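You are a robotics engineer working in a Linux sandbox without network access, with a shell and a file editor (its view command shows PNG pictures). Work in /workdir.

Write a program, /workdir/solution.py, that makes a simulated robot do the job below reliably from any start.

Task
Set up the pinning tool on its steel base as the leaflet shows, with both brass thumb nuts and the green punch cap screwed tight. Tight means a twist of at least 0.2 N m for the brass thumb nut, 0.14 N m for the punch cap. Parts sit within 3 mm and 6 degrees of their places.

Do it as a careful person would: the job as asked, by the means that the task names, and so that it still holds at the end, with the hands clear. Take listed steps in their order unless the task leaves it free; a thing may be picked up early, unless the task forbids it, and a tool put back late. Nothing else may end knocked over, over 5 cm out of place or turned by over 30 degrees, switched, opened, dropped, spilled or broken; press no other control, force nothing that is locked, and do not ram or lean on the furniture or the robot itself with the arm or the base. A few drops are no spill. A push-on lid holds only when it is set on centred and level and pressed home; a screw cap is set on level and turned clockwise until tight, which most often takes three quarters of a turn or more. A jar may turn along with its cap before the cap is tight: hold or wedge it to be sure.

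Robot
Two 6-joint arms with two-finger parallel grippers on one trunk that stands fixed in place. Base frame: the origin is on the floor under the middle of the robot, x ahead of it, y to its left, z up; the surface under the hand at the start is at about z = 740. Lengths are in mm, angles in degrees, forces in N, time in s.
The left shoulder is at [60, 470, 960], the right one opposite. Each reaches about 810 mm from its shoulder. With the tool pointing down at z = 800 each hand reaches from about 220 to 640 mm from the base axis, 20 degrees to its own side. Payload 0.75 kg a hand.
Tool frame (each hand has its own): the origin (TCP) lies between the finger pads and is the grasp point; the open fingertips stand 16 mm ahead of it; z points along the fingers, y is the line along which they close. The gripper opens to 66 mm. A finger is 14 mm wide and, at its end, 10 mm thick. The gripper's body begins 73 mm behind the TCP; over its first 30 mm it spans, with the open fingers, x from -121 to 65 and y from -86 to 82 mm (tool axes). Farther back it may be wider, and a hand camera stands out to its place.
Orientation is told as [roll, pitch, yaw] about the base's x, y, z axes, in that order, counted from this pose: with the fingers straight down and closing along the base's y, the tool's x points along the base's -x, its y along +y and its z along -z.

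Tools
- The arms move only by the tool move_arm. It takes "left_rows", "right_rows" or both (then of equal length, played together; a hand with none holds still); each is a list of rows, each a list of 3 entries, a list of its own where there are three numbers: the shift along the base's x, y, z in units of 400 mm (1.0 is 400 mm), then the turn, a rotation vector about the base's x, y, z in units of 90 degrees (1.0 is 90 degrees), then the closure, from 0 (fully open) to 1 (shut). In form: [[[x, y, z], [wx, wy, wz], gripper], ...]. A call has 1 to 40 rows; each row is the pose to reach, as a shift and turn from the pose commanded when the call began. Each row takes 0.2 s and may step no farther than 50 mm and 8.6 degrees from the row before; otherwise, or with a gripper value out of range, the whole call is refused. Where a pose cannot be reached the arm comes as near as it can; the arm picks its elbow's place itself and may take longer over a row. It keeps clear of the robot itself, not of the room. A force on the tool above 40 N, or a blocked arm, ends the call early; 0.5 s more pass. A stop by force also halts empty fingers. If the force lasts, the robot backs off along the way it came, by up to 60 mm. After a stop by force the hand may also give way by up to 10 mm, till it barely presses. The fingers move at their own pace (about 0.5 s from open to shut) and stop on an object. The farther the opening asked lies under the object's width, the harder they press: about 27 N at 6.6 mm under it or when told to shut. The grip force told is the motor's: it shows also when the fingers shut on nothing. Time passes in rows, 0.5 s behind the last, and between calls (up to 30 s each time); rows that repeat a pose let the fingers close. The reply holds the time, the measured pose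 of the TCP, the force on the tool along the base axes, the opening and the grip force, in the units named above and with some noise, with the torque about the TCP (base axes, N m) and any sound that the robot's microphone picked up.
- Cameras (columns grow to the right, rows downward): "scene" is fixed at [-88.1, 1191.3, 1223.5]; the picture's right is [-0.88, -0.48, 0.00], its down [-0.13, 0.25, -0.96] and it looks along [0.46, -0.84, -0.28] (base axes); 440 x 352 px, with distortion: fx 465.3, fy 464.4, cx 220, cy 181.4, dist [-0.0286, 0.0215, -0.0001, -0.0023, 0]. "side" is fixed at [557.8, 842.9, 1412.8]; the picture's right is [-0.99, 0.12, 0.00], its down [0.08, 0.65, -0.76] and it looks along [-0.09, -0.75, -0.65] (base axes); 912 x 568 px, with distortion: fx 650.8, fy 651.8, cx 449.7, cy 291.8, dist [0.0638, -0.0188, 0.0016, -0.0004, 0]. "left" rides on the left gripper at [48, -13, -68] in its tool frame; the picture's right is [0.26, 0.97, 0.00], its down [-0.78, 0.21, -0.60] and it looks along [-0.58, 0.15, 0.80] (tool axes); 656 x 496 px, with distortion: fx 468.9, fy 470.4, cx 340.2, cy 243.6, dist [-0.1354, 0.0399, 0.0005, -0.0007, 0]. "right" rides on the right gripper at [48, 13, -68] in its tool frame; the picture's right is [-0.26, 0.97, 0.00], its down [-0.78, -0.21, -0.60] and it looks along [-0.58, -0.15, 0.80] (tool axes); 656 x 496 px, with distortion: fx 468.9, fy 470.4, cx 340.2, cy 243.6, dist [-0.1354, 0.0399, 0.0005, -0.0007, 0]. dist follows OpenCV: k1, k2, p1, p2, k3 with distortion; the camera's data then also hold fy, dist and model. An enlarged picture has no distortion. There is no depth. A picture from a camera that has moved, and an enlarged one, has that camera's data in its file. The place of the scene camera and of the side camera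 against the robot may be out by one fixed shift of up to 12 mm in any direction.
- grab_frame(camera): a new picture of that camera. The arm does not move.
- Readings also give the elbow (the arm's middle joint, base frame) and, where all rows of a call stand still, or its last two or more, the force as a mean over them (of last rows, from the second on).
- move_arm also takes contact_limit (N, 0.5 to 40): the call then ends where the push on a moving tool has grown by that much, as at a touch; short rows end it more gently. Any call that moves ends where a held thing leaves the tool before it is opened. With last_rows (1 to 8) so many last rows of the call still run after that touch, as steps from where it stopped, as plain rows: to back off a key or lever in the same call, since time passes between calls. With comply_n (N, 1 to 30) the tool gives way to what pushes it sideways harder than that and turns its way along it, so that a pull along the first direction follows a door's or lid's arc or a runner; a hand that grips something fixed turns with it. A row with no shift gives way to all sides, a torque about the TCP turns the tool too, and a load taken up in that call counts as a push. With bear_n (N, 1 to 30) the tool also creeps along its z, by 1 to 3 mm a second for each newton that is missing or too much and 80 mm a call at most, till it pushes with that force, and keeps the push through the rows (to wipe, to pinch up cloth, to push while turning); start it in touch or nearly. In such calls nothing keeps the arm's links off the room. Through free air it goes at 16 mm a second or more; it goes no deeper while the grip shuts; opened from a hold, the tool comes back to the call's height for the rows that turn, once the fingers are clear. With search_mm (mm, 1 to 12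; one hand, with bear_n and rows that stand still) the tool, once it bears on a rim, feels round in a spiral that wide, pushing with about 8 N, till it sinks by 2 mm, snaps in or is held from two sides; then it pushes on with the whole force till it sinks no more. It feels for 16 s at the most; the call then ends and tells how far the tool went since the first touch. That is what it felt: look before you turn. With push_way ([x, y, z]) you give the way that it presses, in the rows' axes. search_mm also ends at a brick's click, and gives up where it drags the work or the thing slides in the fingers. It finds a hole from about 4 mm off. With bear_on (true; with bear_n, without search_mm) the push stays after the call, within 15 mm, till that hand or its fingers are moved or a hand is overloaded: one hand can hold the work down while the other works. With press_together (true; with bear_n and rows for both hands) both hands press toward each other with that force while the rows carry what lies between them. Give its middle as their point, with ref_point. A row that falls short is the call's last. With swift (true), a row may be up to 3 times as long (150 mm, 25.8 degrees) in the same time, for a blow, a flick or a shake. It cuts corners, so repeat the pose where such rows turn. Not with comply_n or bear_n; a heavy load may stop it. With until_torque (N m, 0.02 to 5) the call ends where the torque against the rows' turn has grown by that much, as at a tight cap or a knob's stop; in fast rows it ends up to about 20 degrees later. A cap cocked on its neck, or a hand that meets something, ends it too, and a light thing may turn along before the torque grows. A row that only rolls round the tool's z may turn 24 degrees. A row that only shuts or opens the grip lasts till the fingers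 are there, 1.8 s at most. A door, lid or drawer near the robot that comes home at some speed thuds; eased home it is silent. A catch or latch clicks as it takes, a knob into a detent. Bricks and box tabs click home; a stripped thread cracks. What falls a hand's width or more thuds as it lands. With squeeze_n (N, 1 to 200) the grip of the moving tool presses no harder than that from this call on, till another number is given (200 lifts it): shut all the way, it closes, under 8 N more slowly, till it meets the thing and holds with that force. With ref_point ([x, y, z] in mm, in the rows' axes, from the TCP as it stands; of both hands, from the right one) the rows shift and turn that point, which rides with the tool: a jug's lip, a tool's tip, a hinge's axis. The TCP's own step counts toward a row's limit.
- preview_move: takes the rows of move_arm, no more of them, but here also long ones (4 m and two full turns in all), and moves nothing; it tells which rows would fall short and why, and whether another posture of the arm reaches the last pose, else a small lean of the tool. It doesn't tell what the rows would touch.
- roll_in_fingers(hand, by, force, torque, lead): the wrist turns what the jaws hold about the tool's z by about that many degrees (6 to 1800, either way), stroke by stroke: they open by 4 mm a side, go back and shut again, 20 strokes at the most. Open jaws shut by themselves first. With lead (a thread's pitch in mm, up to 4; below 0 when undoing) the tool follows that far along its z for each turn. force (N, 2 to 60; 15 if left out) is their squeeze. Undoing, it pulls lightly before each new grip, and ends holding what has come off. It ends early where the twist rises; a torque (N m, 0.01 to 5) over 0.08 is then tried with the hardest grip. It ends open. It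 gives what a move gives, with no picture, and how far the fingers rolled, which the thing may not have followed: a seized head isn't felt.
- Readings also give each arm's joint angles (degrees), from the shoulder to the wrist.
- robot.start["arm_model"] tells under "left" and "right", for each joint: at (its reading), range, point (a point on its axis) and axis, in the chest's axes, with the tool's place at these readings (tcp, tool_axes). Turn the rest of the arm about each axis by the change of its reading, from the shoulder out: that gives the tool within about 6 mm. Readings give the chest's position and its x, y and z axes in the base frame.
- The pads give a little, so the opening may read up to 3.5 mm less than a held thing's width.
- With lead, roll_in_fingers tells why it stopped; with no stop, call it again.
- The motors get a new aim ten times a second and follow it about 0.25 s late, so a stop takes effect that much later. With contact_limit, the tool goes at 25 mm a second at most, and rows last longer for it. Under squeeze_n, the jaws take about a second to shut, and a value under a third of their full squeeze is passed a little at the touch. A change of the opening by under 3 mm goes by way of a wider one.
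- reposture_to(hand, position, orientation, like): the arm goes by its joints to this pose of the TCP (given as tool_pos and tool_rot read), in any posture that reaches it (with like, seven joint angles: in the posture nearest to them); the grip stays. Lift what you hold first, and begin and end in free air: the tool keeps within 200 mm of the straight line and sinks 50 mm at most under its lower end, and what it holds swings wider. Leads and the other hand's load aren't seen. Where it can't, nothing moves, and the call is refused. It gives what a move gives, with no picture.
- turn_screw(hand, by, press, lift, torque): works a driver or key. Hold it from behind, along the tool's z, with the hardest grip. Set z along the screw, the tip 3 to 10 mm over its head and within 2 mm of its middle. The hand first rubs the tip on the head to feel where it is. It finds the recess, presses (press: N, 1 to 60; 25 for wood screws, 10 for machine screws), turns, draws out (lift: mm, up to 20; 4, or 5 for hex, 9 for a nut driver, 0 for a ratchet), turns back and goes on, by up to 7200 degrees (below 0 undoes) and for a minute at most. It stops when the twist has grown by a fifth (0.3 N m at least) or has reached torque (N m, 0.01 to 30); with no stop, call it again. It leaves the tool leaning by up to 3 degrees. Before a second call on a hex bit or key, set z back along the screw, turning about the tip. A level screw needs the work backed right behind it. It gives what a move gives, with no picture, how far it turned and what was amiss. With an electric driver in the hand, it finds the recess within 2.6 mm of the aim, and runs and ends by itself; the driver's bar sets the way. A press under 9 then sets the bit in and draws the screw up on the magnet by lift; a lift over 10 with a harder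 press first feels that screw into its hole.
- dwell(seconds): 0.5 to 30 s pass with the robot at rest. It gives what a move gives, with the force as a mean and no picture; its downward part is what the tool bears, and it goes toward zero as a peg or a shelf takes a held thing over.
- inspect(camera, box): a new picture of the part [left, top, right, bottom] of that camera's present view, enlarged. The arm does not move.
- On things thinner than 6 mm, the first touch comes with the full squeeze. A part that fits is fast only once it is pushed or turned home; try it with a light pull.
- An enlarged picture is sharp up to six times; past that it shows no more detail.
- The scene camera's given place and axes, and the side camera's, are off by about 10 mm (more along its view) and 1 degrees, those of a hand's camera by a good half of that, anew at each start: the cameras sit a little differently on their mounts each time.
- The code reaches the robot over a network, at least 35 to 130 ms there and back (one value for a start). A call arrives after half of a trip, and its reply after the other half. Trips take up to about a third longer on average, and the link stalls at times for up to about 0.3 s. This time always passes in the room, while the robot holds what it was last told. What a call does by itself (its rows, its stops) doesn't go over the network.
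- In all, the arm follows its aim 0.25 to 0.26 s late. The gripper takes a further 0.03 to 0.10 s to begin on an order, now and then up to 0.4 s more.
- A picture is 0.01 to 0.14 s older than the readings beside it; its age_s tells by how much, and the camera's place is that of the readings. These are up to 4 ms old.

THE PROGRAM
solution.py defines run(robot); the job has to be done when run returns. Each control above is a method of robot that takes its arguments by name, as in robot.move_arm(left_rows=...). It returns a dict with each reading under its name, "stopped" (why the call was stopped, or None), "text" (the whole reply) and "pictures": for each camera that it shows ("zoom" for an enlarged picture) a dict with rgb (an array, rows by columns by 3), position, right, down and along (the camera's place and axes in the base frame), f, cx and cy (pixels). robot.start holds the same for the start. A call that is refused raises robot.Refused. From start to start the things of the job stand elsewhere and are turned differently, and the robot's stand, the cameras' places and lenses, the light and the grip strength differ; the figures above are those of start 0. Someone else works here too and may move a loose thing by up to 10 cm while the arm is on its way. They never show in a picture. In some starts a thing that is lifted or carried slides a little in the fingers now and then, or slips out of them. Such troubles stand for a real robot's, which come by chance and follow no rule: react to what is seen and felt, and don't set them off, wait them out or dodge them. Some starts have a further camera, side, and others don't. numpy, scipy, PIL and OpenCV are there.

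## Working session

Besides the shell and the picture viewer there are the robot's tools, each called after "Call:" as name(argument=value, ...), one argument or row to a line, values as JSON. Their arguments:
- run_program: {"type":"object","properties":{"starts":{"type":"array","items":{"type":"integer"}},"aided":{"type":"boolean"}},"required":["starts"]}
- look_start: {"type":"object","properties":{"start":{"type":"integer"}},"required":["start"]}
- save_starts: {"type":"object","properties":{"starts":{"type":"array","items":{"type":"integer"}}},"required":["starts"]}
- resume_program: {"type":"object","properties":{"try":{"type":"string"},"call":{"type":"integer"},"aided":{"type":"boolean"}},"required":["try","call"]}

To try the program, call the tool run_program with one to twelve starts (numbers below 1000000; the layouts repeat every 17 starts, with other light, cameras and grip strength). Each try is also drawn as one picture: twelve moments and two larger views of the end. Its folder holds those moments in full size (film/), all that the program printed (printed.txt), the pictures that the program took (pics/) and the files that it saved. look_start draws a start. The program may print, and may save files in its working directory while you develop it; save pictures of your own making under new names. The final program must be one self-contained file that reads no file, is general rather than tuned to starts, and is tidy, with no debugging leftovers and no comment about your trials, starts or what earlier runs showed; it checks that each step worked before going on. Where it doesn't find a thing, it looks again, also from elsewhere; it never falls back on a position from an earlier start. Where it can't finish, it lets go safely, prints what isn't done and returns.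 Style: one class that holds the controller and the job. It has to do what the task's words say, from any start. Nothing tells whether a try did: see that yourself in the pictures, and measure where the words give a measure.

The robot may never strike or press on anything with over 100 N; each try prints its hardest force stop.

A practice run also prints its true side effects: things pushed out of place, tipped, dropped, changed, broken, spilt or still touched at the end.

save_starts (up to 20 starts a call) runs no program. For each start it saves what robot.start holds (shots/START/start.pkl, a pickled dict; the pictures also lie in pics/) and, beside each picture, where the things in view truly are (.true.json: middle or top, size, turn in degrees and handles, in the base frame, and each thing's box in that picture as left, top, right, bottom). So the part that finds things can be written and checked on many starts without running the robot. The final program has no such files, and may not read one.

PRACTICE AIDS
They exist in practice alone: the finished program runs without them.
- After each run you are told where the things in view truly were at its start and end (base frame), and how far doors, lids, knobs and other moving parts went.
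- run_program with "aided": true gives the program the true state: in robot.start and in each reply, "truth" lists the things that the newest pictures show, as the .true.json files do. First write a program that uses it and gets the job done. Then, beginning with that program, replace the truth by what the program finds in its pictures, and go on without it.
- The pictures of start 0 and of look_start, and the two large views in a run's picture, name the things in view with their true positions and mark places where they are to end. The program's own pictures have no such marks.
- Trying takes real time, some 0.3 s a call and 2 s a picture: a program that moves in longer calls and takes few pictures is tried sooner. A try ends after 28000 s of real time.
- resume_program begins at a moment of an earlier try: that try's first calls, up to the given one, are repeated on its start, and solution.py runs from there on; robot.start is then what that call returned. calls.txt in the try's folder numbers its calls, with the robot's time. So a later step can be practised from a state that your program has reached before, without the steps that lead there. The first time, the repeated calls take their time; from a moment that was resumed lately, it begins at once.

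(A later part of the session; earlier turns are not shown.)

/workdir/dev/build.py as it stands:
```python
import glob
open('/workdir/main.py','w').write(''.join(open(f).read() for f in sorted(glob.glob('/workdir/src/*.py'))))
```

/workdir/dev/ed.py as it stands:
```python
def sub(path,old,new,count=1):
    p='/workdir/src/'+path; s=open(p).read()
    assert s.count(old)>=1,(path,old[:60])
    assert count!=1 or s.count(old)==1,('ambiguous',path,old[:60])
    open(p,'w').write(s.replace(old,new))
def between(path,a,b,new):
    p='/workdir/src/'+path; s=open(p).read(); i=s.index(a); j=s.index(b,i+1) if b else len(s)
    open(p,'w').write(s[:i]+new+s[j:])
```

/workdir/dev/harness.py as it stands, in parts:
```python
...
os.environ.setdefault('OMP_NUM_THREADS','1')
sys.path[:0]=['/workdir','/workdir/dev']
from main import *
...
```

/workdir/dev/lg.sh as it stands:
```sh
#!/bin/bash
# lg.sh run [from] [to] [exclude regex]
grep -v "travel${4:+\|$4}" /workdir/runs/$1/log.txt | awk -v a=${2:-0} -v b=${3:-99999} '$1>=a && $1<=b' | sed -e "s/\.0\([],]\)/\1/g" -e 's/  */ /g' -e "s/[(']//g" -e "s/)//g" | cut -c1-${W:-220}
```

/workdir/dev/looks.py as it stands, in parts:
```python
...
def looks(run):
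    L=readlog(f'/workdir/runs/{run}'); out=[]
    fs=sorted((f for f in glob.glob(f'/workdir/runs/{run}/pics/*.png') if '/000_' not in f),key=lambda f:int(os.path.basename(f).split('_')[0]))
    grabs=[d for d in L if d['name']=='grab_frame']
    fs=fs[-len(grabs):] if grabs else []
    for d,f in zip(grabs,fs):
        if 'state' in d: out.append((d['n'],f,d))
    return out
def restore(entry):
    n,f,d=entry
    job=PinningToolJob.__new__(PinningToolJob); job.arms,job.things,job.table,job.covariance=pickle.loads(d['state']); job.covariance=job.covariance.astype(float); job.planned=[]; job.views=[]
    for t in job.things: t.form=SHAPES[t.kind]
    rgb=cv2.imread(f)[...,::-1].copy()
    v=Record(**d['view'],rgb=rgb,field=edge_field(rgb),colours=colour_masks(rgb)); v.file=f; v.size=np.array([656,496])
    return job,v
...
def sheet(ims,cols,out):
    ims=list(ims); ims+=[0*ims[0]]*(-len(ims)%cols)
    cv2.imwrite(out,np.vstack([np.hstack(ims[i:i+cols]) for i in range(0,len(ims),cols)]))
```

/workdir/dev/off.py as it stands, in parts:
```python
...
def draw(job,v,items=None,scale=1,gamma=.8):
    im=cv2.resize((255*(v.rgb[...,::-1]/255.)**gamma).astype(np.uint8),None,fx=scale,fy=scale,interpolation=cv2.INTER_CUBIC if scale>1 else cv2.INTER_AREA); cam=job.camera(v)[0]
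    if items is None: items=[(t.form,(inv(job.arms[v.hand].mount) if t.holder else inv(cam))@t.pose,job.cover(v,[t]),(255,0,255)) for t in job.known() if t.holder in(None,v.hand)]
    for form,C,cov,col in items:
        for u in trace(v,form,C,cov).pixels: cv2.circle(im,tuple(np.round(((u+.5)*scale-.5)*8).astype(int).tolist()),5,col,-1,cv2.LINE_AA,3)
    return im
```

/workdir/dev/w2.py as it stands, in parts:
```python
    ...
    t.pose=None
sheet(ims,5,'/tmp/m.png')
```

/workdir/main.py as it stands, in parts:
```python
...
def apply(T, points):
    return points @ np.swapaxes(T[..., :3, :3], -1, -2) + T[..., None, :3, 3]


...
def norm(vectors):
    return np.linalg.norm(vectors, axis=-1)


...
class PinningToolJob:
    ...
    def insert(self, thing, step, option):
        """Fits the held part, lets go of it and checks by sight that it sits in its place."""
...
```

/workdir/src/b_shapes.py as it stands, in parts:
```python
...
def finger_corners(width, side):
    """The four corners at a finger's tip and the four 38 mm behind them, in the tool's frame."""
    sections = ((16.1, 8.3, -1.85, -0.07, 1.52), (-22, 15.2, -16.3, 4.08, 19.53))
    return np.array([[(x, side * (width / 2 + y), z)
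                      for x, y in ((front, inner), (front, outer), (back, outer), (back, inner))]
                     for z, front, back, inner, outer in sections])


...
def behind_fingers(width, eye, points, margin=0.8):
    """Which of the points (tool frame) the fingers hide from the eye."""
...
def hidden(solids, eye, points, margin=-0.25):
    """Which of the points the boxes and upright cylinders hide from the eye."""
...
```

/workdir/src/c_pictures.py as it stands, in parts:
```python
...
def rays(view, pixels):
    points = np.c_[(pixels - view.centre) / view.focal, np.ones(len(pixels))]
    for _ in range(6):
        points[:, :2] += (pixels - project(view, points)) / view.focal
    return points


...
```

Call:
run_program(
  starts=[0,1,2,3,4,5,6,7],
  aided=true,
)

```text
start 0: the program ran to its end; ended at 1132 s after 557 calls; force stops 0; side effects: none; picture: runs/020_start0/film.png
truly, at the start (base frame, mm): tool base middle [476.0, 100.0, 768.0], turned -90.0 degrees; nest block middle [460.0, -108.0, 746.0], turned -151.0 degrees; anvil bush middle [400.0, 46.0, 752.0], turned 151.0 degrees; strap clamp middle [554.0, -101.0, 744.0], turned 108.0 degrees; guide pillar middle [626.0, 368.0, 788.0], turned -90.0 degrees; die spring middle [725.0, 444.0, 760.0], turned 57.0 degrees; strap clamp middle [393.0, -20.0, 744.0], turned -4.0 degrees; guide pillar middle [626.0, 252.0, 788.0], turned -90.0 degrees; die spring middle [449.0, 222.0, 760.0], turned 41.0 degrees; top bar middle [628.0, -72.0, 752.0], turned -92.0 degrees; punch middle [608.0, 67.0, 746.0], turned 46.0 degrees; brass thumb nut middle [718.0, 356.0, 747.0], turned -101.0 degrees; brass thumb nut middle [398.0, 235.0, 747.0], turned 66.0 degrees;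 punch cap middle [456.0, 315.0, 757.0], turned 75.0 degrees; yellow plug middle [405.0, -309.0, 746.0], turned 0.0 degrees; blue plug middle [440.0, -321.0, 746.0], turned 0.0 degrees
truly, at the end (base frame, mm): tool base middle [471.0, 104.0, 768.0], turned -92.0 degrees; nest block middle [468.0, 104.0, 766.0], turned -92.0 degrees; anvil bush middle [485.0, 103.0, 772.0], turned 88.0 degrees; strap clamp middle [448.0, 48.0, 776.0], turned 88.0 degrees; guide pillar middle [496.0, 171.0, 788.0], turned -77.0 degrees; die spring middle [491.0, 35.0, 780.0], turned 25.0 degrees; strap clamp middle [451.0, 161.0, 776.0], turned -92.0 degrees; guide pillar middle [491.0, 35.0, 788.0], turned -105.0 degrees; die spring middle [496.0, 171.0, 780.0], turned 142.0 degrees; top bar middle [494.0, 102.0, 812.0], turned -93.0 degrees; punch middle [608.0, 67.0, 746.0], turned 46.0 degrees; brass thumb nut middle [448.0, 48.0, 788.0], turned 146.0 degrees; brass thumb nut middle [451.0, 160.0, 788.0], turned -14.0 degrees; punch cap middle [456.0, 315.0, 757.0], turned 75.0 degrees; jack board middle [335.0, 735.0, 748.0], turned -98.0 degrees; yellow plug middle [405.0, -309.0, 746.0], turned 0.0 degrees
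Stopped: the punch is out of reach. Not done: punch, cap.

start 1: the program ran to its end; ended at 974 s after 457 calls; force stops 0; side effects: none; picture: runs/020_start1/film.png
truly, at the start (base frame, mm): tool base middle [455.0, 145.0, 768.0], turned -62.0 degrees; nest block middle [423.0, -67.0, 746.0], turned 103.0 degrees; anvil bush middle [615.0, 342.0, 752.0], turned -175.0 degrees; strap clamp middle [317.0, 182.0, 744.0], turned 86.0 degrees; guide pillar middle [576.0, 418.0, 788.0], turned -90.0 degrees; die spring middle [590.0, 233.0, 760.0], turned -83.0 degrees; strap clamp middle [450.0, -186.0, 744.0], turned -51.0 degrees; guide pillar middle [576.0, 302.0, 788.0], turned -90.0 degrees; die spring middle [479.0, 421.0, 760.0], turned -175.0 degrees; top bar middle [568.0, -119.0, 752.0], turned -90.0 degrees; punch middle [466.0, 296.0, 746.0], turned -58.0 degrees; brass thumb nut middle [386.0, 368.0, 747.0], turned -149.0 degrees; brass thumb nut middle [496.0, -24.0, 747.0], turned -168.0 degrees; punch cap middle [320.0, 386.0, 757.0], turned -96.0 degrees; yellow plug middle [355.0, -259.0, 746.0], turned 0.0 degrees; blue plug middle [390.0, -271.0, 746.0], turned 0.0 degrees
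truly, at the end (base frame, mm): tool base middle [455.0, 145.0, 768.0], turned -62.0 degrees; nest block middle [453.0, 144.0, 766.0], turned -63.0 degrees; anvil bush middle [613.0, 322.0, 748.0], turned 170.0 degrees; strap clamp middle [317.0, 182.0, 744.0], turned 86.0 degrees; guide pillar middle [576.0, 418.0, 788.0], turned -90.0 degrees; die spring middle [590.0, 233.0, 760.0], turned -83.0 degrees; strap clamp middle [450.0, -186.0, 744.0], turned -51.0 degrees; guide pillar middle [576.0, 302.0, 788.0], turned -90.0 degrees; die spring middle [479.0, 421.0, 760.0], turned -175.0 degrees; top bar middle [568.0, -119.0, 752.0], turned -90.0 degrees; punch middle [466.0, 296.0, 746.0], turned -58.0 degrees; brass thumb nut middle [386.0, 368.0, 747.0], turned -149.0 degrees; brass thumb nut middle [496.0, -24.0, 747.0], turned -168.0 degrees; punch cap middle [320.0, 386.0, 757.0], turned -96.0 degrees; blue plug middle [390.0, -271.0, 746.0], turned 0.0 degrees; red plug middle [425.0, -283.0, 746.0], turned 0.0 degrees
Stopped: the bush is not found. Not done: bush, clamp, clamp, nut, nut, pillar, pillar, spring, spring, bar, punch, cap.

start 2: the program ran to its end; ended at 1306 s after 631 calls; force stops 0; side effects: tool punch is still touched; tool punch does not stay where it was left; picture: runs/020_start2/film.png
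truly, at the start (base frame, mm): tool base middle [426.0, 0.0, 768.0], turned -90.0 degrees; nest block middle [355.0, -211.0, 746.0], turned 99.0 degrees; anvil bush middle [342.0, -13.0, 752.0], turned -1.0 degrees; strap clamp middle [371.0, -322.0, 744.0], turned 94.0 degrees; guide pillar middle [576.0, 268.0, 788.0], turned -90.0 degrees; die spring middle [350.0, 269.0, 760.0], turned 87.0 degrees; strap clamp middle [486.0, -341.0, 744.0], turned 81.0 degrees; guide pillar middle [576.0, 152.0, 788.0], turned -90.0 degrees; die spring middle [506.0, 200.0, 760.0], turned 165.0 degrees; top bar middle [495.0, -200.0, 752.0], turned 94.0 degrees; punch middle [329.0, 88.0, 746.0], turned -71.0 degrees; brass thumb nut middle [596.0, 48.0, 747.0], turned -119.0 degrees; brass thumb nut middle [397.0, 264.0, 747.0], turned 164.0 degrees; punch cap middle [522.0, -44.0, 757.0], turned 44.0 degrees; white plug middle [462.0, -409.0, 746.0], turned -180.0 degrees; green plug middle [495.0, -421.0, 746.0], turned 0.0 degrees
truly, at the end (base frame, mm): tool base middle [424.0, 1.0, 768.0], turned -91.0 degrees; nest block middle [421.0, 1.0, 766.0], turned -91.0 degrees; anvil bush middle [438.0, 0.0, 772.0], turned -15.0 degrees; strap clamp middle [402.0, -55.0, 776.0], turned 90.0 degrees; guide pillar middle [447.0, 68.0, 788.0], turned -76.0 degrees; die spring middle [448.0, 68.0, 780.0], turned 146.0 degrees; strap clamp middle [403.0, 56.0, 776.0], turned 90.0 degrees; guide pillar middle [445.0, -68.0, 788.0], turned -105.0 degrees; die spring middle [445.0, -68.0, 780.0], turned 165.0 degrees; top bar middle [446.0, -1.0, 812.0], turned -91.0 degrees; punch middle [328.0, 87.0, 771.0], turned -72.0 degrees; brass thumb nut middle [402.0, -55.0, 788.0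], turned -142.0 degrees; brass thumb nut middle [403.0, 57.0, 788.0], turned 69.0 degrees; punch cap middle [420.0, -142.0, 757.0], turned 60.0 degrees; jack board middle [285.0, 635.0, 748.0], turned -98.0 degrees; brown mailer right inner wall middle [305.0, 756.0, 741.0], turned to 0.0 degrees (shut 90.0, open 0.0)
truly, parts that move: brown mailer right inner wall turns from 90 (shut) to 0 (open) degrees: 0 at the start, 0 to 0 on the way, 0 at the end
Stopped: the punch is not seen in the fingers. Not done: punch, cap.
The hands are not clear: the punch is not seen in the fingers.

start 3: the program ran to its end; ended at 1503 s after 770 calls; force stops 0; side effects: none; picture: runs/020_start3/film.png
truly, at the start (base frame, mm): tool base middle [412.0, 84.0, 768.0], turned 176.0 degrees; nest block middle [313.0, -189.0, 746.0], turned 111.0 degrees; anvil bush middle [438.0, 431.0, 752.0], turned -71.0 degrees; strap clamp middle [282.0, -7.0, 744.0], turned -93.0 degrees; guide pillar middle [476.0, 368.0, 788.0], turned -90.0 degrees; die spring middle [411.0, 279.0, 760.0], turned -170.0 degrees; strap clamp middle [434.0, -81.0, 744.0], turned -135.0 degrees; guide pillar middle [476.0, 252.0, 788.0], turned -90.0 degrees; die spring middle [276.0, 128.0, 760.0], turned -156.0 degrees; top bar middle [467.0, -193.0, 752.0], turned 16.0 degrees; punch middle [319.0, 357.0, 746.0], turned -1.0 degrees; brass thumb nut middle [282.0, 267.0, 747.0], turned -79.0 degrees; brass thumb nut middle [339.0, 208.0, 747.0], turned -178.0 degrees; punch cap middle [631.0, 400.0, 757.0], turned 64.0 degrees; white plug middle [362.0, -309.0, 746.0], turned -180.0 degrees; yellow plug middle [255.0, -309.0, 746.0], turned 0.0 degrees
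truly, at the end (base frame, mm): tool base middle [410.0, 89.0, 768.0], turned 177.0 degrees; nest block middle [410.0, 92.0, 766.0], turned 178.0 degrees; anvil bush middle [409.0, 75.0, 772.0], turned -104.0 degrees; strap clamp middle [467.0, 108.0, 776.0], turned -3.0 degrees; guide pillar middle [476.0, 62.0, 788.0], turned -131.0 degrees; die spring middle [476.0, 62.0, 780.0], turned 157.0 degrees; strap clamp middle [355.0, 113.0, 776.0], turned 177.0 degrees; guide pillar middle [340.0, 71.0, 788.0], turned -149.0 degrees; die spring middle [340.0, 71.0, 780.0], turned 112.0 degrees; top bar middle [408.0, 67.0, 812.0], turned 176.0 degrees; punch middle [408.0, 75.0, 812.0], turned -32.0 degrees; brass thumb nut middle [355.0, 113.0, 788.0], turned -69.0 degrees; brass thumb nut middle [467.0, 108.0, 788.0], turned 173.0 degrees; punch cap middle [409.0, 75.0, 832.0], turned -82.0 degrees; red plug middle [325.0, -333.0, 746.0], turned 0.0 degrees; blue plug middle [290.0, -321.0, 746.0], turned 0.0 degrees

start 4: the program ran to its end; ended at 1381 s after 666 calls; force stops 0; side effects: none; picture: runs/020_start4/film.png
truly, at the start (base frame, mm): tool base middle [361.0, 10.0, 768.0], turned 170.0 degrees; nest block middle [333.0, -172.0, 746.0], turned -60.0 degrees; anvil bush middle [346.0, 326.0, 752.0], turned -137.0 degrees; strap clamp middle [611.0, -182.0, 744.0], turned -71.0 degrees; guide pillar middle [526.0, 368.0, 788.0], turned -90.0 degrees; die spring middle [562.0, 258.0, 760.0], turned 161.0 degrees; strap clamp middle [508.0, -118.0, 744.0], turned -12.0 degrees; guide pillar middle [526.0, 252.0, 788.0], turned -90.0 degrees; die spring middle [411.0, 427.0, 760.0], turned -89.0 degrees; top bar middle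 [515.0, 60.0, 752.0], turned -74.0 degrees; punch middle [397.0, 175.0, 746.0], turned 29.0 degrees; brass thumb nut middle [508.0, 178.0, 747.0], turned 0.0 degrees; brass thumb nut middle [293.0, 196.0, 747.0], turned 36.0 degrees; punch cap middle [713.0, 358.0, 757.0], turned -77.0 degrees; white plug middle [412.0, -309.0, 746.0], turned -180.0 degrees; blue plug middle [340.0, -321.0, 746.0], turned 0.0 degrees
truly, at the end (base frame, mm): tool base middle [360.0, 14.0, 768.0], turned 170.0 degrees; nest block middle [361.0, 17.0, 766.0], turned 170.0 degrees; anvil bush middle [358.0, 1.0, 772.0], turned -162.0 degrees; strap clamp middle [309.0, 45.0, 776.0], turned -10.0 degrees; guide pillar middle [423.0, -17.0, 788.0], turned -133.0 degrees; die spring middle [289.0, 5.0, 780.0], turned 32.0 degrees; strap clamp middle [419.0, 27.0, 776.0], turned -2.0 degrees; guide pillar middle [289.0, 5.0, 788.0], turned 159.0 degrees; die spring middle [423.0, -18.0, 780.0], turned -128.0 degrees; top bar middle [355.0, -5.0, 812.0], turned 170.0 degrees; punch middle [356.0, 3.0, 812.0], turned -52.0 degrees; brass thumb nut middle [308.0, 46.0, 788.0], turned 30.0 degrees; brass thumb nut middle [419.0, 27.0, 788.0], turned 37.0 degrees; punch cap middle [357.0, 3.0, 832.0], turned -95.0 degrees; red plug middle [375.0, -333.0, 746.0], turned 0.0 degrees; blue plug middle [340.0, -321.0, 746.0], turned 0.0 degrees

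start 5: the program ran to its end; ended at 285 s after 163 calls; force stops 0; side effects: tool clamp0 is still touched; tool clamp0 does not stay where it was left; picture: runs/020_start5/film.png
truly, at the start (base frame, mm): tool base middle [427.0, 35.0, 768.0], turned -101.0 degrees; nest block middle [565.0, 26.0, 746.0], turned -144.0 degrees; anvil bush middle [483.0, 354.0, 752.0], turned 57.0 degrees; strap clamp middle [473.0, -107.0, 744.0], turned -38.0 degrees; guide pillar middle [576.0, 418.0, 788.0], turned -90.0 degrees; die spring middle [509.0, 239.0, 760.0], turned 73.0 degrees; strap clamp middle [330.0, 145.0, 744.0], turned 95.0 degrees; guide pillar middle [576.0, 302.0, 788.0], turned -90.0 degrees; die spring middle [443.0, 496.0, 760.0], turned 116.0 degrees; top bar middle [621.0, -167.0, 752.0], turned -158.0 degrees; punch middle [376.0, 212.0, 746.0], turned 160.0 degrees; brass thumb nut middle [331.0, 299.0, 747.0], turned 120.0 degrees; brass thumb nut middle [433.0, 236.0, 747.0], turned -5.0 degrees; punch cap middle [388.0, 354.0, 757.0], turned -176.0 degrees; yellow plug middle [355.0, -259.0, 746.0], turned 0.0 degrees; blue plug middle [390.0, -271.0, 746.0], turned 0.0 degrees
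truly, at the end (base frame, mm): tool base middle [427.0, 35.0, 768.0], turned -101.0 degrees; nest block middle [424.0, 36.0, 766.0], turned -101.0 degrees; anvil bush middle [440.0, 33.0, 772.0], turned 17.0 degrees; strap clamp middle [472.0, -106.0, 770.0], turned -38.0 degrees; guide pillar middle [576.0, 418.0, 788.0], turned -90.0 degrees; die spring middle [509.0, 239.0, 760.0], turned 73.0 degrees; strap clamp middle [416.0, 94.0, 776.0], turned 78.0 degrees; guide pillar middle [576.0, 302.0, 788.0], turned -90.0 degrees; die spring middle [443.0, 496.0, 760.0], turned 116.0 degrees; top bar middle [621.0, -167.0, 752.0], turned -158.0 degrees; punch middle [376.0, 212.0, 746.0], turned 160.0 degrees; brass thumb nut middle [331.0, 299.0, 747.0], turned 120.0 degrees; brass thumb nut middle [433.0, 236.0, 747.0], turned -5.0 degrees; punch cap middle [388.0, 354.0, 757.0], turned -176.0 degrees; white plug middle [462.0, -259.0, 746.0], turned -180.0 degrees; green plug middle [495.0, -271.0, 746.0], turned 0.0 degrees
Stopped: the clamp 1 is not seen in the fingers. Not done: clamp, nut, nut, pillar, pillar, spring, spring, bar, punch, cap.
The hands are not clear: the clamp 1 is not seen in the fingers.

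start 6: the program ran to its end; ended at 1241 s after 593 calls; force stops 0; side effects: none; picture: runs/020_start6/film.png
truly, at the start (base frame, mm): tool base middle [383.0, 181.0, 768.0], turned -92.0 degrees; nest block middle [415.0, 9.0, 746.0], turned 71.0 degrees; anvil bush middle [266.0, 223.0, 752.0], turned 118.0 degrees; strap clamp middle [526.0, -175.0, 744.0], turned -92.0 degrees; guide pillar middle [526.0, 418.0, 788.0], turned -90.0 degrees; die spring middle [344.0, 333.0, 760.0], turned -2.0 degrees; strap clamp middle [338.0, 36.0, 744.0], turned 92.0 degrees; guide pillar middle [526.0, 302.0, 788.0], turned -90.0 degrees; die spring middle [536.0, 486.0, 760.0], turned -131.0 degrees; top bar middle [515.0, -5.0, 752.0], turned 102.0 degrees; punch middle [314.0, 412.0, 746.0], turned 145.0 degrees; brass thumb nut middle [428.0, 463.0, 747.0], turned 132.0 degrees; brass thumb nut middle [399.0, 342.0, 747.0], turned 145.0 degrees; punch cap middle [460.0, 347.0, 757.0], turned 21.0 degrees; yellow plug middle [305.0, -259.0, 746.0], turned 0.0 degrees; white plug middle [412.0, -259.0, 746.0], turned -180.0 degrees
truly, at the end (base frame, mm): tool base middle [381.0, 183.0, 768.0], turned -93.0 degrees; nest block middle [378.0, 183.0, 766.0], turned -93.0 degrees; anvil bush middle [395.0, 182.0, 772.0], turned 130.0 degrees; strap clamp middle [357.0, 129.0, 776.0], turned -93.0 degrees; guide pillar middle [408.0, 249.0, 788.0], turned -101.0 degrees; die spring middle [407.0, 249.0, 780.0], turned 24.0 degrees; strap clamp middle [362.0, 240.0, 776.0], turned 88.0 degrees; guide pillar middle [398.0, 114.0, 788.0], turned -90.0 degrees; die spring middle [399.0, 113.0, 780.0], turned 136.0 degrees; top bar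 middle [403.0, 181.0, 812.0], turned -95.0 degrees; punch middle [395.0, 182.0, 812.0], turned -61.0 degrees; brass thumb nut middle [362.0, 240.0, 788.0], turned 19.0 degrees; brass thumb nut middle [356.0, 128.0, 788.0], turned 43.0 degrees; punch cap middle [395.0, 182.0, 832.0], turned -6.0 degrees; red plug middle [375.0, -283.0, 746.0], turned 0.0 degrees; blue plug middle [340.0, -271.0, 746.0], turned 0.0 degrees

start 7: the program ran to its end; ended at 1281 s after 606 calls; force stops 0; side effects: tool pillar0 is still touched; tool pillar0 does not stay where it was left; picture: runs/020_start7/film.png
truly, at the start (base frame, mm): tool base middle [511.0, 83.0, 768.0], turned -92.0 degrees; nest block middle [518.0, -252.0, 746.0], turned -45.0 degrees; anvil bush middle [420.0, 181.0, 752.0], turned 127.0 degrees; strap clamp middle [396.0, -73.0, 744.0], turned -39.0 degrees; guide pillar middle [626.0, 318.0, 788.0], turned -90.0 degrees; die spring middle [540.0, 289.0, 760.0], turned -101.0 degrees; strap clamp middle [421.0, -201.0, 744.0], turned -77.0 degrees; guide pillar middle [626.0, 202.0, 788.0], turned -90.0 degrees; die spring middle [548.0, 217.0, 760.0], turned -143.0 degrees; top bar middle [551.0, -148.0, 752.0], turned 174.0 degrees; punch middle [768.0, 359.0, 746.0], turned -121.0 degrees; brass thumb nut middle [635.0, -37.0, 747.0], turned 57.0 degrees; brass thumb nut middle [493.0, 218.0, 747.0], turned 177.0 degrees; punch cap middle [610.0, 27.0, 757.0], turned 71.0 degrees; jack board middle [335.0, 685.0, 748.0], turned -98.0 degrees; brown mailer right inner wall middle [355.0, 806.0, 741.0], turned to 0.0 degrees (shut 90.0, open 0.0)
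truly, at the end (base frame, mm): tool base middle [509.0, 86.0, 768.0], turned -92.0 degrees; nest block middle [506.0, 86.0, 766.0], turned -92.0 degrees; anvil bush middle [523.0, 85.0, 772.0], turned 132.0 degrees; strap clamp middle [490.0, 143.0, 776.0], turned -93.0 degrees; guide pillar middle [626.0, 317.0, 813.0], turned -90.0 degrees; die spring middle [540.0, 289.0, 760.0], turned -101.0 degrees; strap clamp middle [485.0, 31.0, 776.0], turned 89.0 degrees; guide pillar middle [626.0, 202.0, 788.0], turned -90.0 degrees; die spring middle [548.0, 217.0, 760.0], turned -143.0 degrees; top bar middle [551.0, -148.0, 752.0], turned 174.0 degrees; punch middle [768.0, 359.0, 746.0], turned -121.0 degrees; brass thumb nut middle [485.0, 30.0, 788.0], turned 52.0 degrees; brass thumb nut middle [489.0, 142.0, 788.0], turned 123.0 degrees; punch cap middle [396.0, 58.0, 757.0], turned 146.0 degrees; leaflet middle [795.0, 50.0, 873.0], turned -90.0 degrees; yellow plug middle [405.0, -359.0, 746.0], turned 0.0 degrees
truly, parts that move: brown mailer right inner wall turns from 90 (shut) to 0 (open) degrees: 0 at the start, 0 to 0 on the way, 0 at the end
Stopped: the pillar 2 is not seen in the fingers. Not done: pillar, pillar, spring, spring, bar, punch, cap.
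The hands are not clear: the pillar 2 is not seen in the fingers.
```

```bash
cd /workdir; for s in 0 1 2 3 4 5 6 7; do echo "== $s"; grep -a "TROUBLE\|search\|early\|survey\|stopped.*force\|leaves\|left the\|CHECKPOINT end" runs/020_start$s/log.txt | grep -v TEXT | cut -c1-170 | awk '!seen[$2 $3 $4 $5 $6]++' | head -14; done
```

```text
== 0
35 survey [] [array([ 0.83,  0.22, -0.41, -3.22,  1.17, -3.35]), array([-0.16,  0.28, -0.47, -0.7 ,  2.61, -1.12])]
35 CHECKPOINT survey t 61.60 cpu 33.43 MB 293
555 TROUBLE the punch is out of reach
557 CHECKPOINT end t 1132.40 cpu 145.59 MB 324
== 1
69 survey [] [array([-2.44,  0.41, -0.46,  5.04, -2.74,  1.83]), array([ 0.08,  0.47, -0.99, -1.9 ,  1.4 ,  3.89])]
69 CHECKPOINT survey t 146.90 cpu 62.66 MB 398
105 stopped stopped in row 7 (left hand): the held thing left the tool; the commanded pose is now the measured one
105 TROUBLE the left arm was stopped: stopped in row 7 (left hand): the held thing left the tool; the commanded pose is now the measured one
171 search bush 30 False
175 search bar 2 [ 570.98 -123.13  739.54]
175 TROUBLE the bush is not found
243 search bush 32 False
384 search bush 34 False
457 CHECKPOINT end t 973.50 cpu 240.57 MB 398
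== 2
69 survey ['punch'] [array([ 0.13, -0.11,  0.03,  0.42,  1.23, -1.91]), array([-0.09, -0.3 , -0.03,  0.81,  0.4 ,  3.82])]
69 CHECKPOINT survey t 151.60 cpu 55.70 MB 403
74 search punch 2 [346.34  95.86 742.25]
74 early cap right 3.03 [ 420. -140.]
494 search cap 2 [ 418.6  -139.41  740.22]
588 TROUBLE the punch is not seen in the fingers
631 CHECKPOINT end t 1306.00 cpu 159.67 MB 403
== 3
69 survey [] [array([ 0.25, -0.2 ,  0.49, -0.29,  1.41,  0.52]), array([ 0.02,  0.19, -0.31, -0.07,  2.4 , -1.31])]
69 CHECKPOINT survey t 148.90 cpu 56.80 MB 303
564 TROUBLE the right hand has met something
770 CHECKPOINT end t 1502.80 cpu 184.06 MB 418
== 4
69 survey ['punch'] [array([ 0.29,  0.02, -0.32, -1.44,  0.19,  1.06]), array([ 0.17,  0.31, -0.44, -1.15,  1.04, -2.4 ])]
69 CHECKPOINT survey t 148.20 cpu 62.67 MB 393
74 search punch 2 [387.38 191.6  741.75]
666 CHECKPOINT end t 1380.50 cpu 163.32 MB 411
== 5
35 survey [] [array([-0.02,  0.19, -0.16,  0.64,  0.55, -0.76]), array([ 1.46,  0.54, -0.83, -3.56,  0.18,  1.08])]
35 CHECKPOINT survey t 61.50 cpu 27.79 MB 287
119 TROUBLE the clamp 1 is not seen in the fingers
163 CHECKPOINT end t 284.90 cpu 63.28 MB 287
== 6
35 survey [] [array([ 0.09, -0.15, -0.06, -1.2 , -0.64,  0.01]), array([-1.31, -0.32,  0.16,  2.22,  0.82, -1.01])]
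35 CHECKPOINT survey t 61.70 cpu 32.78 MB 287
593 CHECKPOINT end t 1241.10 cpu 143.88 MB 339
== 7
69 survey ['punch'] [array([-0.8 ,  0.39, -0.18,  1.8 , -1.92, -1.54]), array([ 0.01,  0.48, -0.51, -0.52, -0.73,  1.58])]
69 CHECKPOINT survey t 150.40 cpu 57.62 MB 404
117 search punch 19 [789.95 346.34 740.78]
117 early cap left 13.45 [400.  60.]
200 stopped stopped in row 10 (left hand): the held thing left the tool; the commanded pose is now the measured one
200 TROUBLE the left arm was stopped: stopped in row 10 (left hand): the held thing left the tool; the commanded pose is now the measured one
207 search bush 2 [428.87 180.28 738.29]
562 TROUBLE the pillar 2 is not seen in the fingers
606 CHECKPOINT end t 1280.40 cpu 165.08 MB 404
```

```bash
cd /workdir; W=200 dev/lg.sh 020_start5 104 125 TRUTH; echo; W=200 dev/lg.sh 020_start2 576 592 TRUTH; echo; W=200 dev/lg.sh 020_start7 548 566 TRUTH; cat > dev/x1.py <<'EOF'
# x1.py run:n[,n..] ... -> overlay sheet of looks
import sys; sys.path.insert(0,'/workdir/dev')
from looks import *
ims=[]
for a in sys.argv[2:]:
    run,ns=a.split(':'); E={e[0]:e for e in looks(run)}
    for n in ns.split(','):
        n=max(k for k in E if k<=int(n)); job,v=restore(E[n]); im=draw(job,v,None,1); cv2.putText(im,f'{run} {n}',(4,16),0,.5,(0,255,255),1); ims.append(im)
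sheet(ims,int(sys.argv[1]),'/tmp/m.png')
EOF
python3 dev/x1.py 3 020_start5:114,119,128 020_start2:583,588,597 020_start7:555,562,571
```

```text
104 seated clamp 2 [-55.21 -21.84 31.64]
107 look {base: 0.85, nest: 0.92, clamp 2: 0.95, bush: 0.92}
107 placed clamp 2 True 0.78 -0.71 1.13
107 CHECKPOINT clamp-56 t 201.50 cpu 59.56 MB 287
107 plan clamp 1 right 1.66 False [41.63 53.45 62.08 -0.8 63.86 81.38]
110 doubt clamp 1 0.79 0.87 [-0.04 -0.52 -0.8 -1.94 0.5 0.02]
110 look {bar: 0.78, clamp 1: 0.87}
111 steer 0 0.87
112 look {bar: 0.76, clamp 1: 0.85}
115 steer 2 0.97
116 gripped clamp 1 19.20 20
119 look {}
119 TROUBLE the clamp 1 is not seen in the fingers
119 CHECKPOINT recover t 226.90 cpu 61.36 MB 287
123 look {}
123 TROUBLE the clamp 1 is not seen in the fingers
123 CHECKPOINT recover t 236.40 cpu 61.61 MB 287

576 look {rack: 0.78, bar: 0.8, pillar 2: 0.7, punch: 0.63}
576 placed bar True 0.56 -0.80 0.66
576 CHECKPOINT bar0 t 1220.50 cpu 152.39 MB 403
576 plan punch right 8.46 False [ 72.34 57.25 59.03 -25.6 51.85 63.66]
578 look {base: 0.74, rack: 0.84, pillar 2: 0.63, punch: 0.67, nut 1: 0.77}
580 steer 1 1.43
581 doubt punch 0.65 0.75 [ 0.94 0.57 -3.02 0.21 0.8 -0.03]
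581 look {base: 0.76, rack: 0.82, punch: 0.75, nut 1: 0.7}
584 steer 2 1.13
585 gripped punch 13.50 14.80
588 look {pillar 2: 0.63, nut 1: 0.82}
588 TROUBLE the punch is not seen in the fingers
588 CHECKPOINT recover t 1245.80 cpu 156.15 MB 403
591 look {}
591 TROUBLE the punch is not seen in the fingers
591 CHECKPOINT recover t 1254.10 cpu 156.52 MB 403

548 tightened nut 2 [0, 0.33955425622243074]
549 look {base: 0.93, nest: 0.86, clamp 2: 0.84, nut 1: 0.57, nut 2: 0.65}
549 placed nut 2 True 0.13 0.15 0.91
549 CHECKPOINT nut56 t 1201.90 cpu 160.72 MB 404
549 plan pillar 2 left 0.50 False [-14.4 53.2 52.56 -1.32 67.87 -1.69]
552 doubt pillar 2 0.67 0.75 [ 0.06 -2.74 -1.59 -1.4 0.15 0.52]
552 look {rack: 0.8, pillar 2: 0.75}
553 steer 0 0.98
554 look {rack: 0.75, pillar 2: 0.76}
558 steer 3 0.51
559 gripped pillar 2 11.00 12
562 look {}
562 TROUBLE the pillar 2 is not seen in the fingers
562 CHECKPOINT recover t 1222.40 cpu 162.93 MB 404
566 look {}
566 TROUBLE the pillar 2 is not seen in the fingers
566 CHECKPOINT recover t 1230.30 cpu 163.19 MB 404
```

View /tmp/m.png

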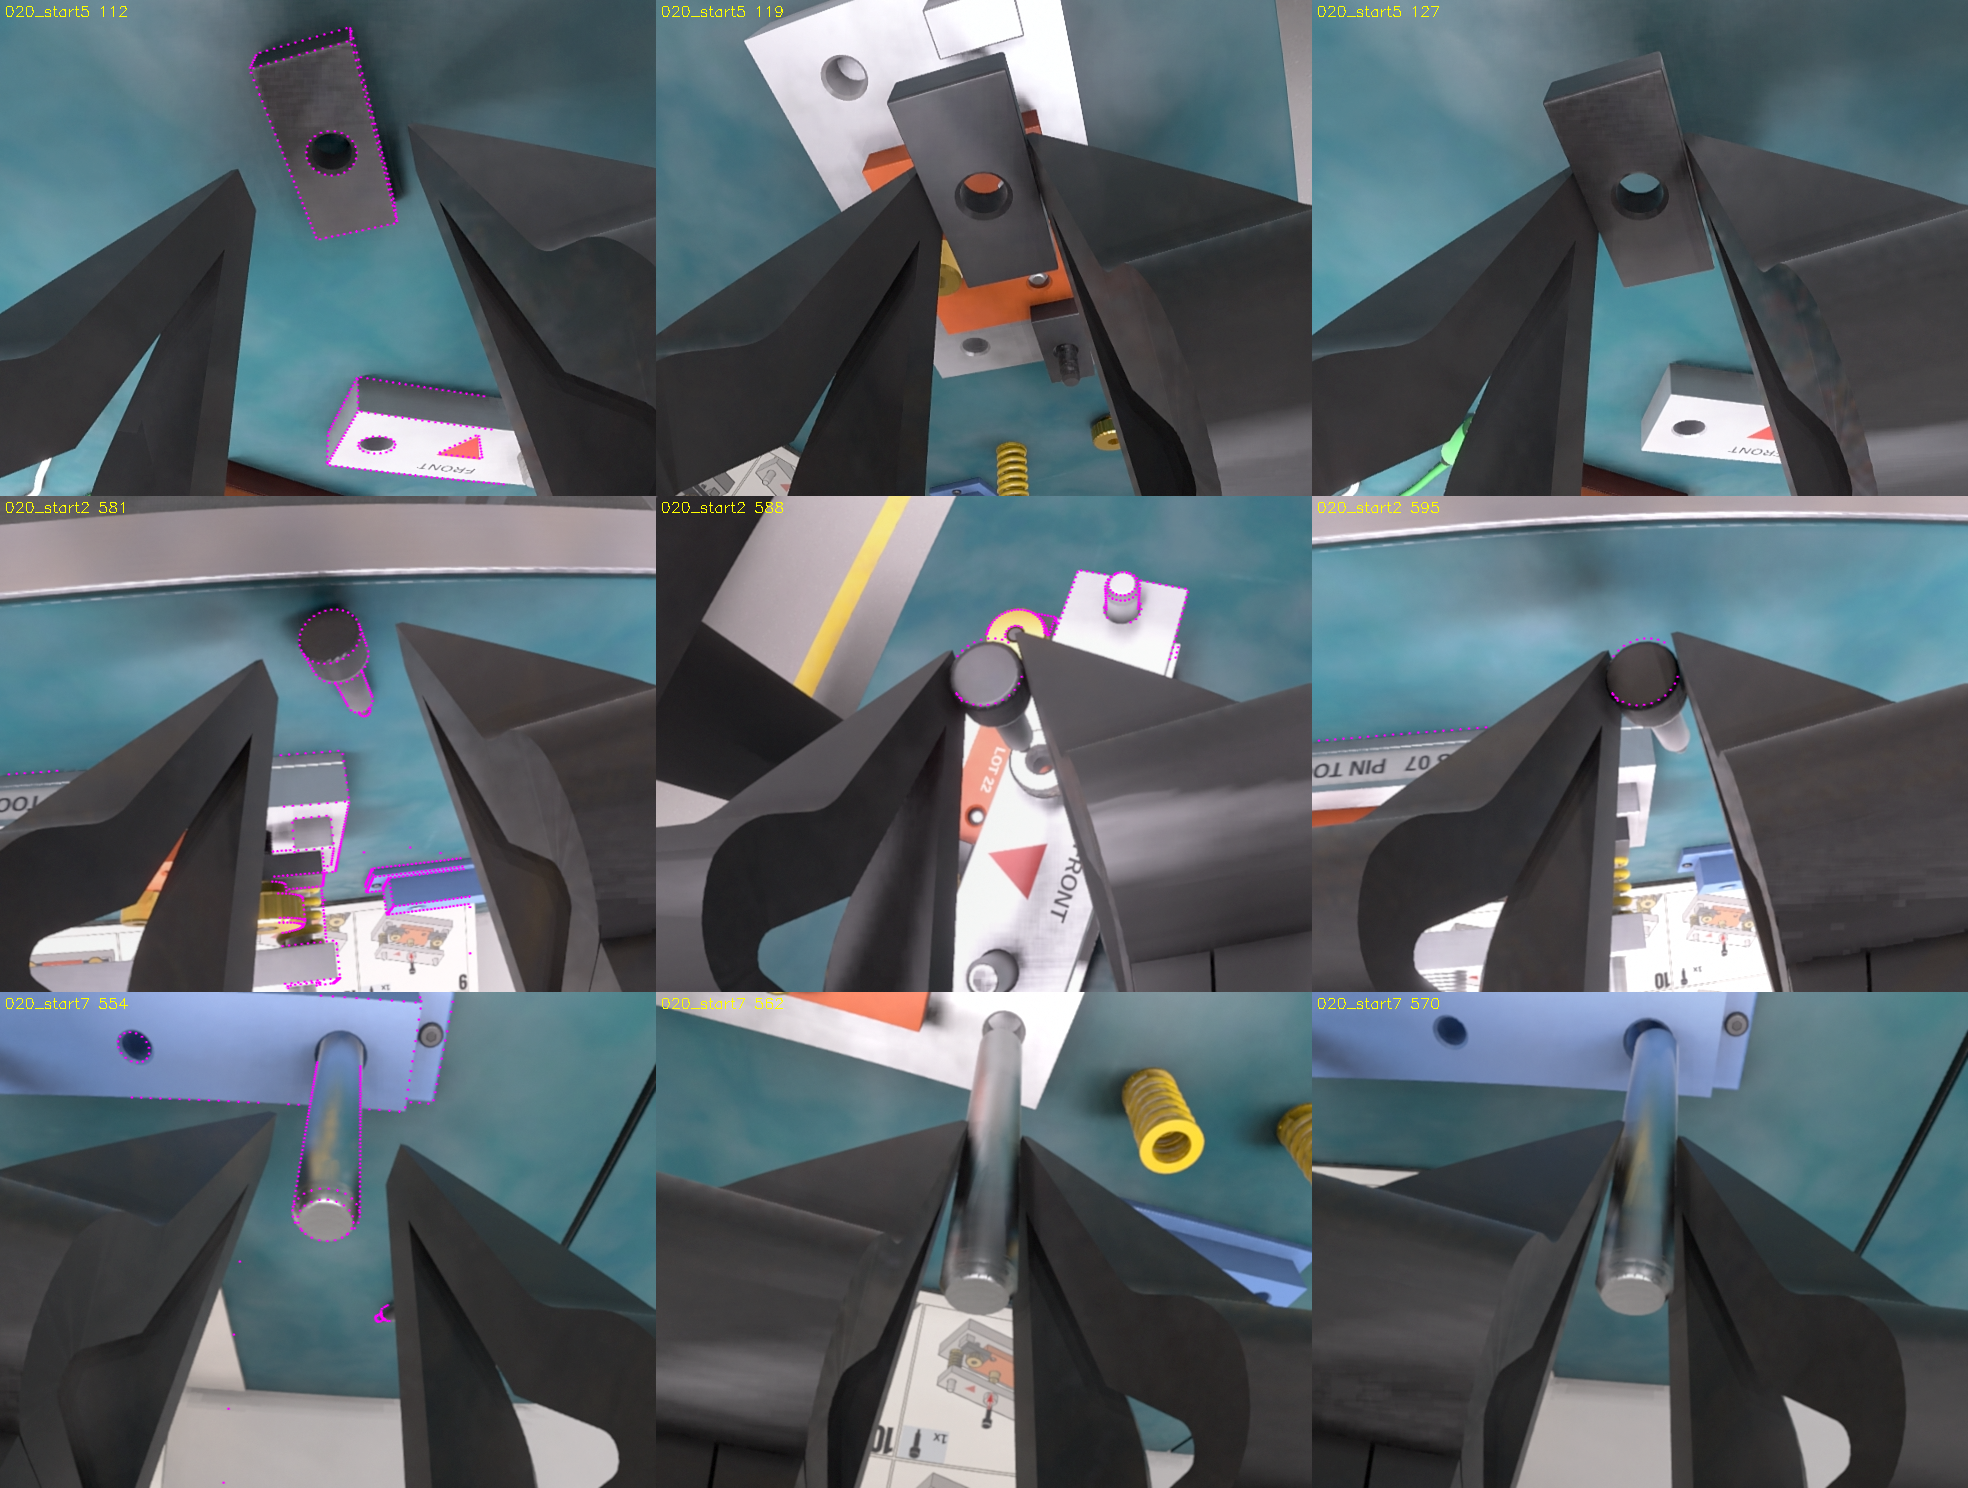

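```bash
cd /workdir; cat > dev/x2.py <<'EOF'
import sys; sys.path.insert(0,'/workdir/dev')
from looks import *
ims=[]
for a in sys.argv[2:]:
    run,ns=a.split(':'); E={e[0]:e for e in looks(run)}
    for n in ns.split(','):
        n=max(k for k in E if k<=int(n)); job,v=restore(E[n]); im=(255*(v.rgb[...,::-1]/255.)**.6).astype(np.uint8).copy(); m=job.arms[v.hand].mount
        px=np.stack(np.meshgrid(np.arange(656.),np.arange(496.)),-1).reshape(-1,2)
        mask=behind_fingers(v.width,m[:3,3],apply(m,rays(v,px)*300),0).reshape(496,656).astype(np.uint8)
        im[cv2.morphologyEx(mask,cv2.MORPH_GRADIENT,np.ones((2,2)))>0]=(0,255,255)
        print(run,n,v.hand,v.width,m[:3,3]); cv2.putText(im,f'{run} {n} w{v.width}',(4,16),0,.5,(0,255,255),1); ims.append(im)
sheet(ims,int(sys.argv[1]),'/tmp/m.png')
EOF
cat > /tmp/e.py <<'EOF'
import sys; sys.path.insert(0,'/workdir/dev')
from ed import *
between('b_shapes.py','def behind_fingers(','def hidden(','''def behind_fingers(width, eye, points, margin=0.8):
    """Which of the points (tool frame) the fingers hide from the eye."""
    covered = np.zeros(len(points), bool)
    for side in (-1, 1):
        root = np.array([[(x, side * (width / 2 + y), z) for x, y in ((r, inner), (r, 60), (-r, 60), (-r, inner))]
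                         for z, r, inner in ((-23, 17, 4.5), (-50, 26, 7))])
        for tip, base in (finger_corners(width, side), root):
            normals = np.vstack([np.cross(base - tip, np.roll(base, 1, 0) - base), Z, Z])
            anchors = np.vstack([tip, tip[0], base[0]])
            normals *= np.sign(((anchors - (tip + base).mean(0) / 2) * normals).sum(1))[:, None] / norm(normals)[:, None]
            gap, rate = ((anchors - eye) * normals).sum(1) + margin, (points - eye) @ normals.T + 1e-9
            enter = np.where(rate < 0, gap / rate, 0).max(1)
            covered |= enter < np.minimum(np.where(rate > 0, gap / rate, 1).min(1), 1)
    return covered


''')
EOF
python3 /tmp/e.py; python3 dev/build.py; python3 dev/x2.py 3 020_start5:112,119 020_start2:588,595 020_start7:554,570 020_start6:40,48 020_start1:172
```

```text
020_start5 112 right 34.0 [ 43.1   13.72 -67.17]
020_start5 119 right 19.2 [ 43.1   13.72 -67.17]
020_start2 588 right 13.5 [ 47.98  14.38 -72.67]
020_start2 595 right 13.5 [ 47.98  14.38 -72.67]
020_start7 554 left 25.9 [ 45.42  -9.39 -72.35]
020_start7 570 left 11.0 [ 45.42  -9.39 -72.35]
020_start6 38 left 65.9 [ 48.9  -15.09 -66.29]
020_start6 48 left 57.0 [ 48.85 -15.15 -66.2 ]
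020_start1 98 left 30.3 [ 52.16 -18.72 -67.55]
```

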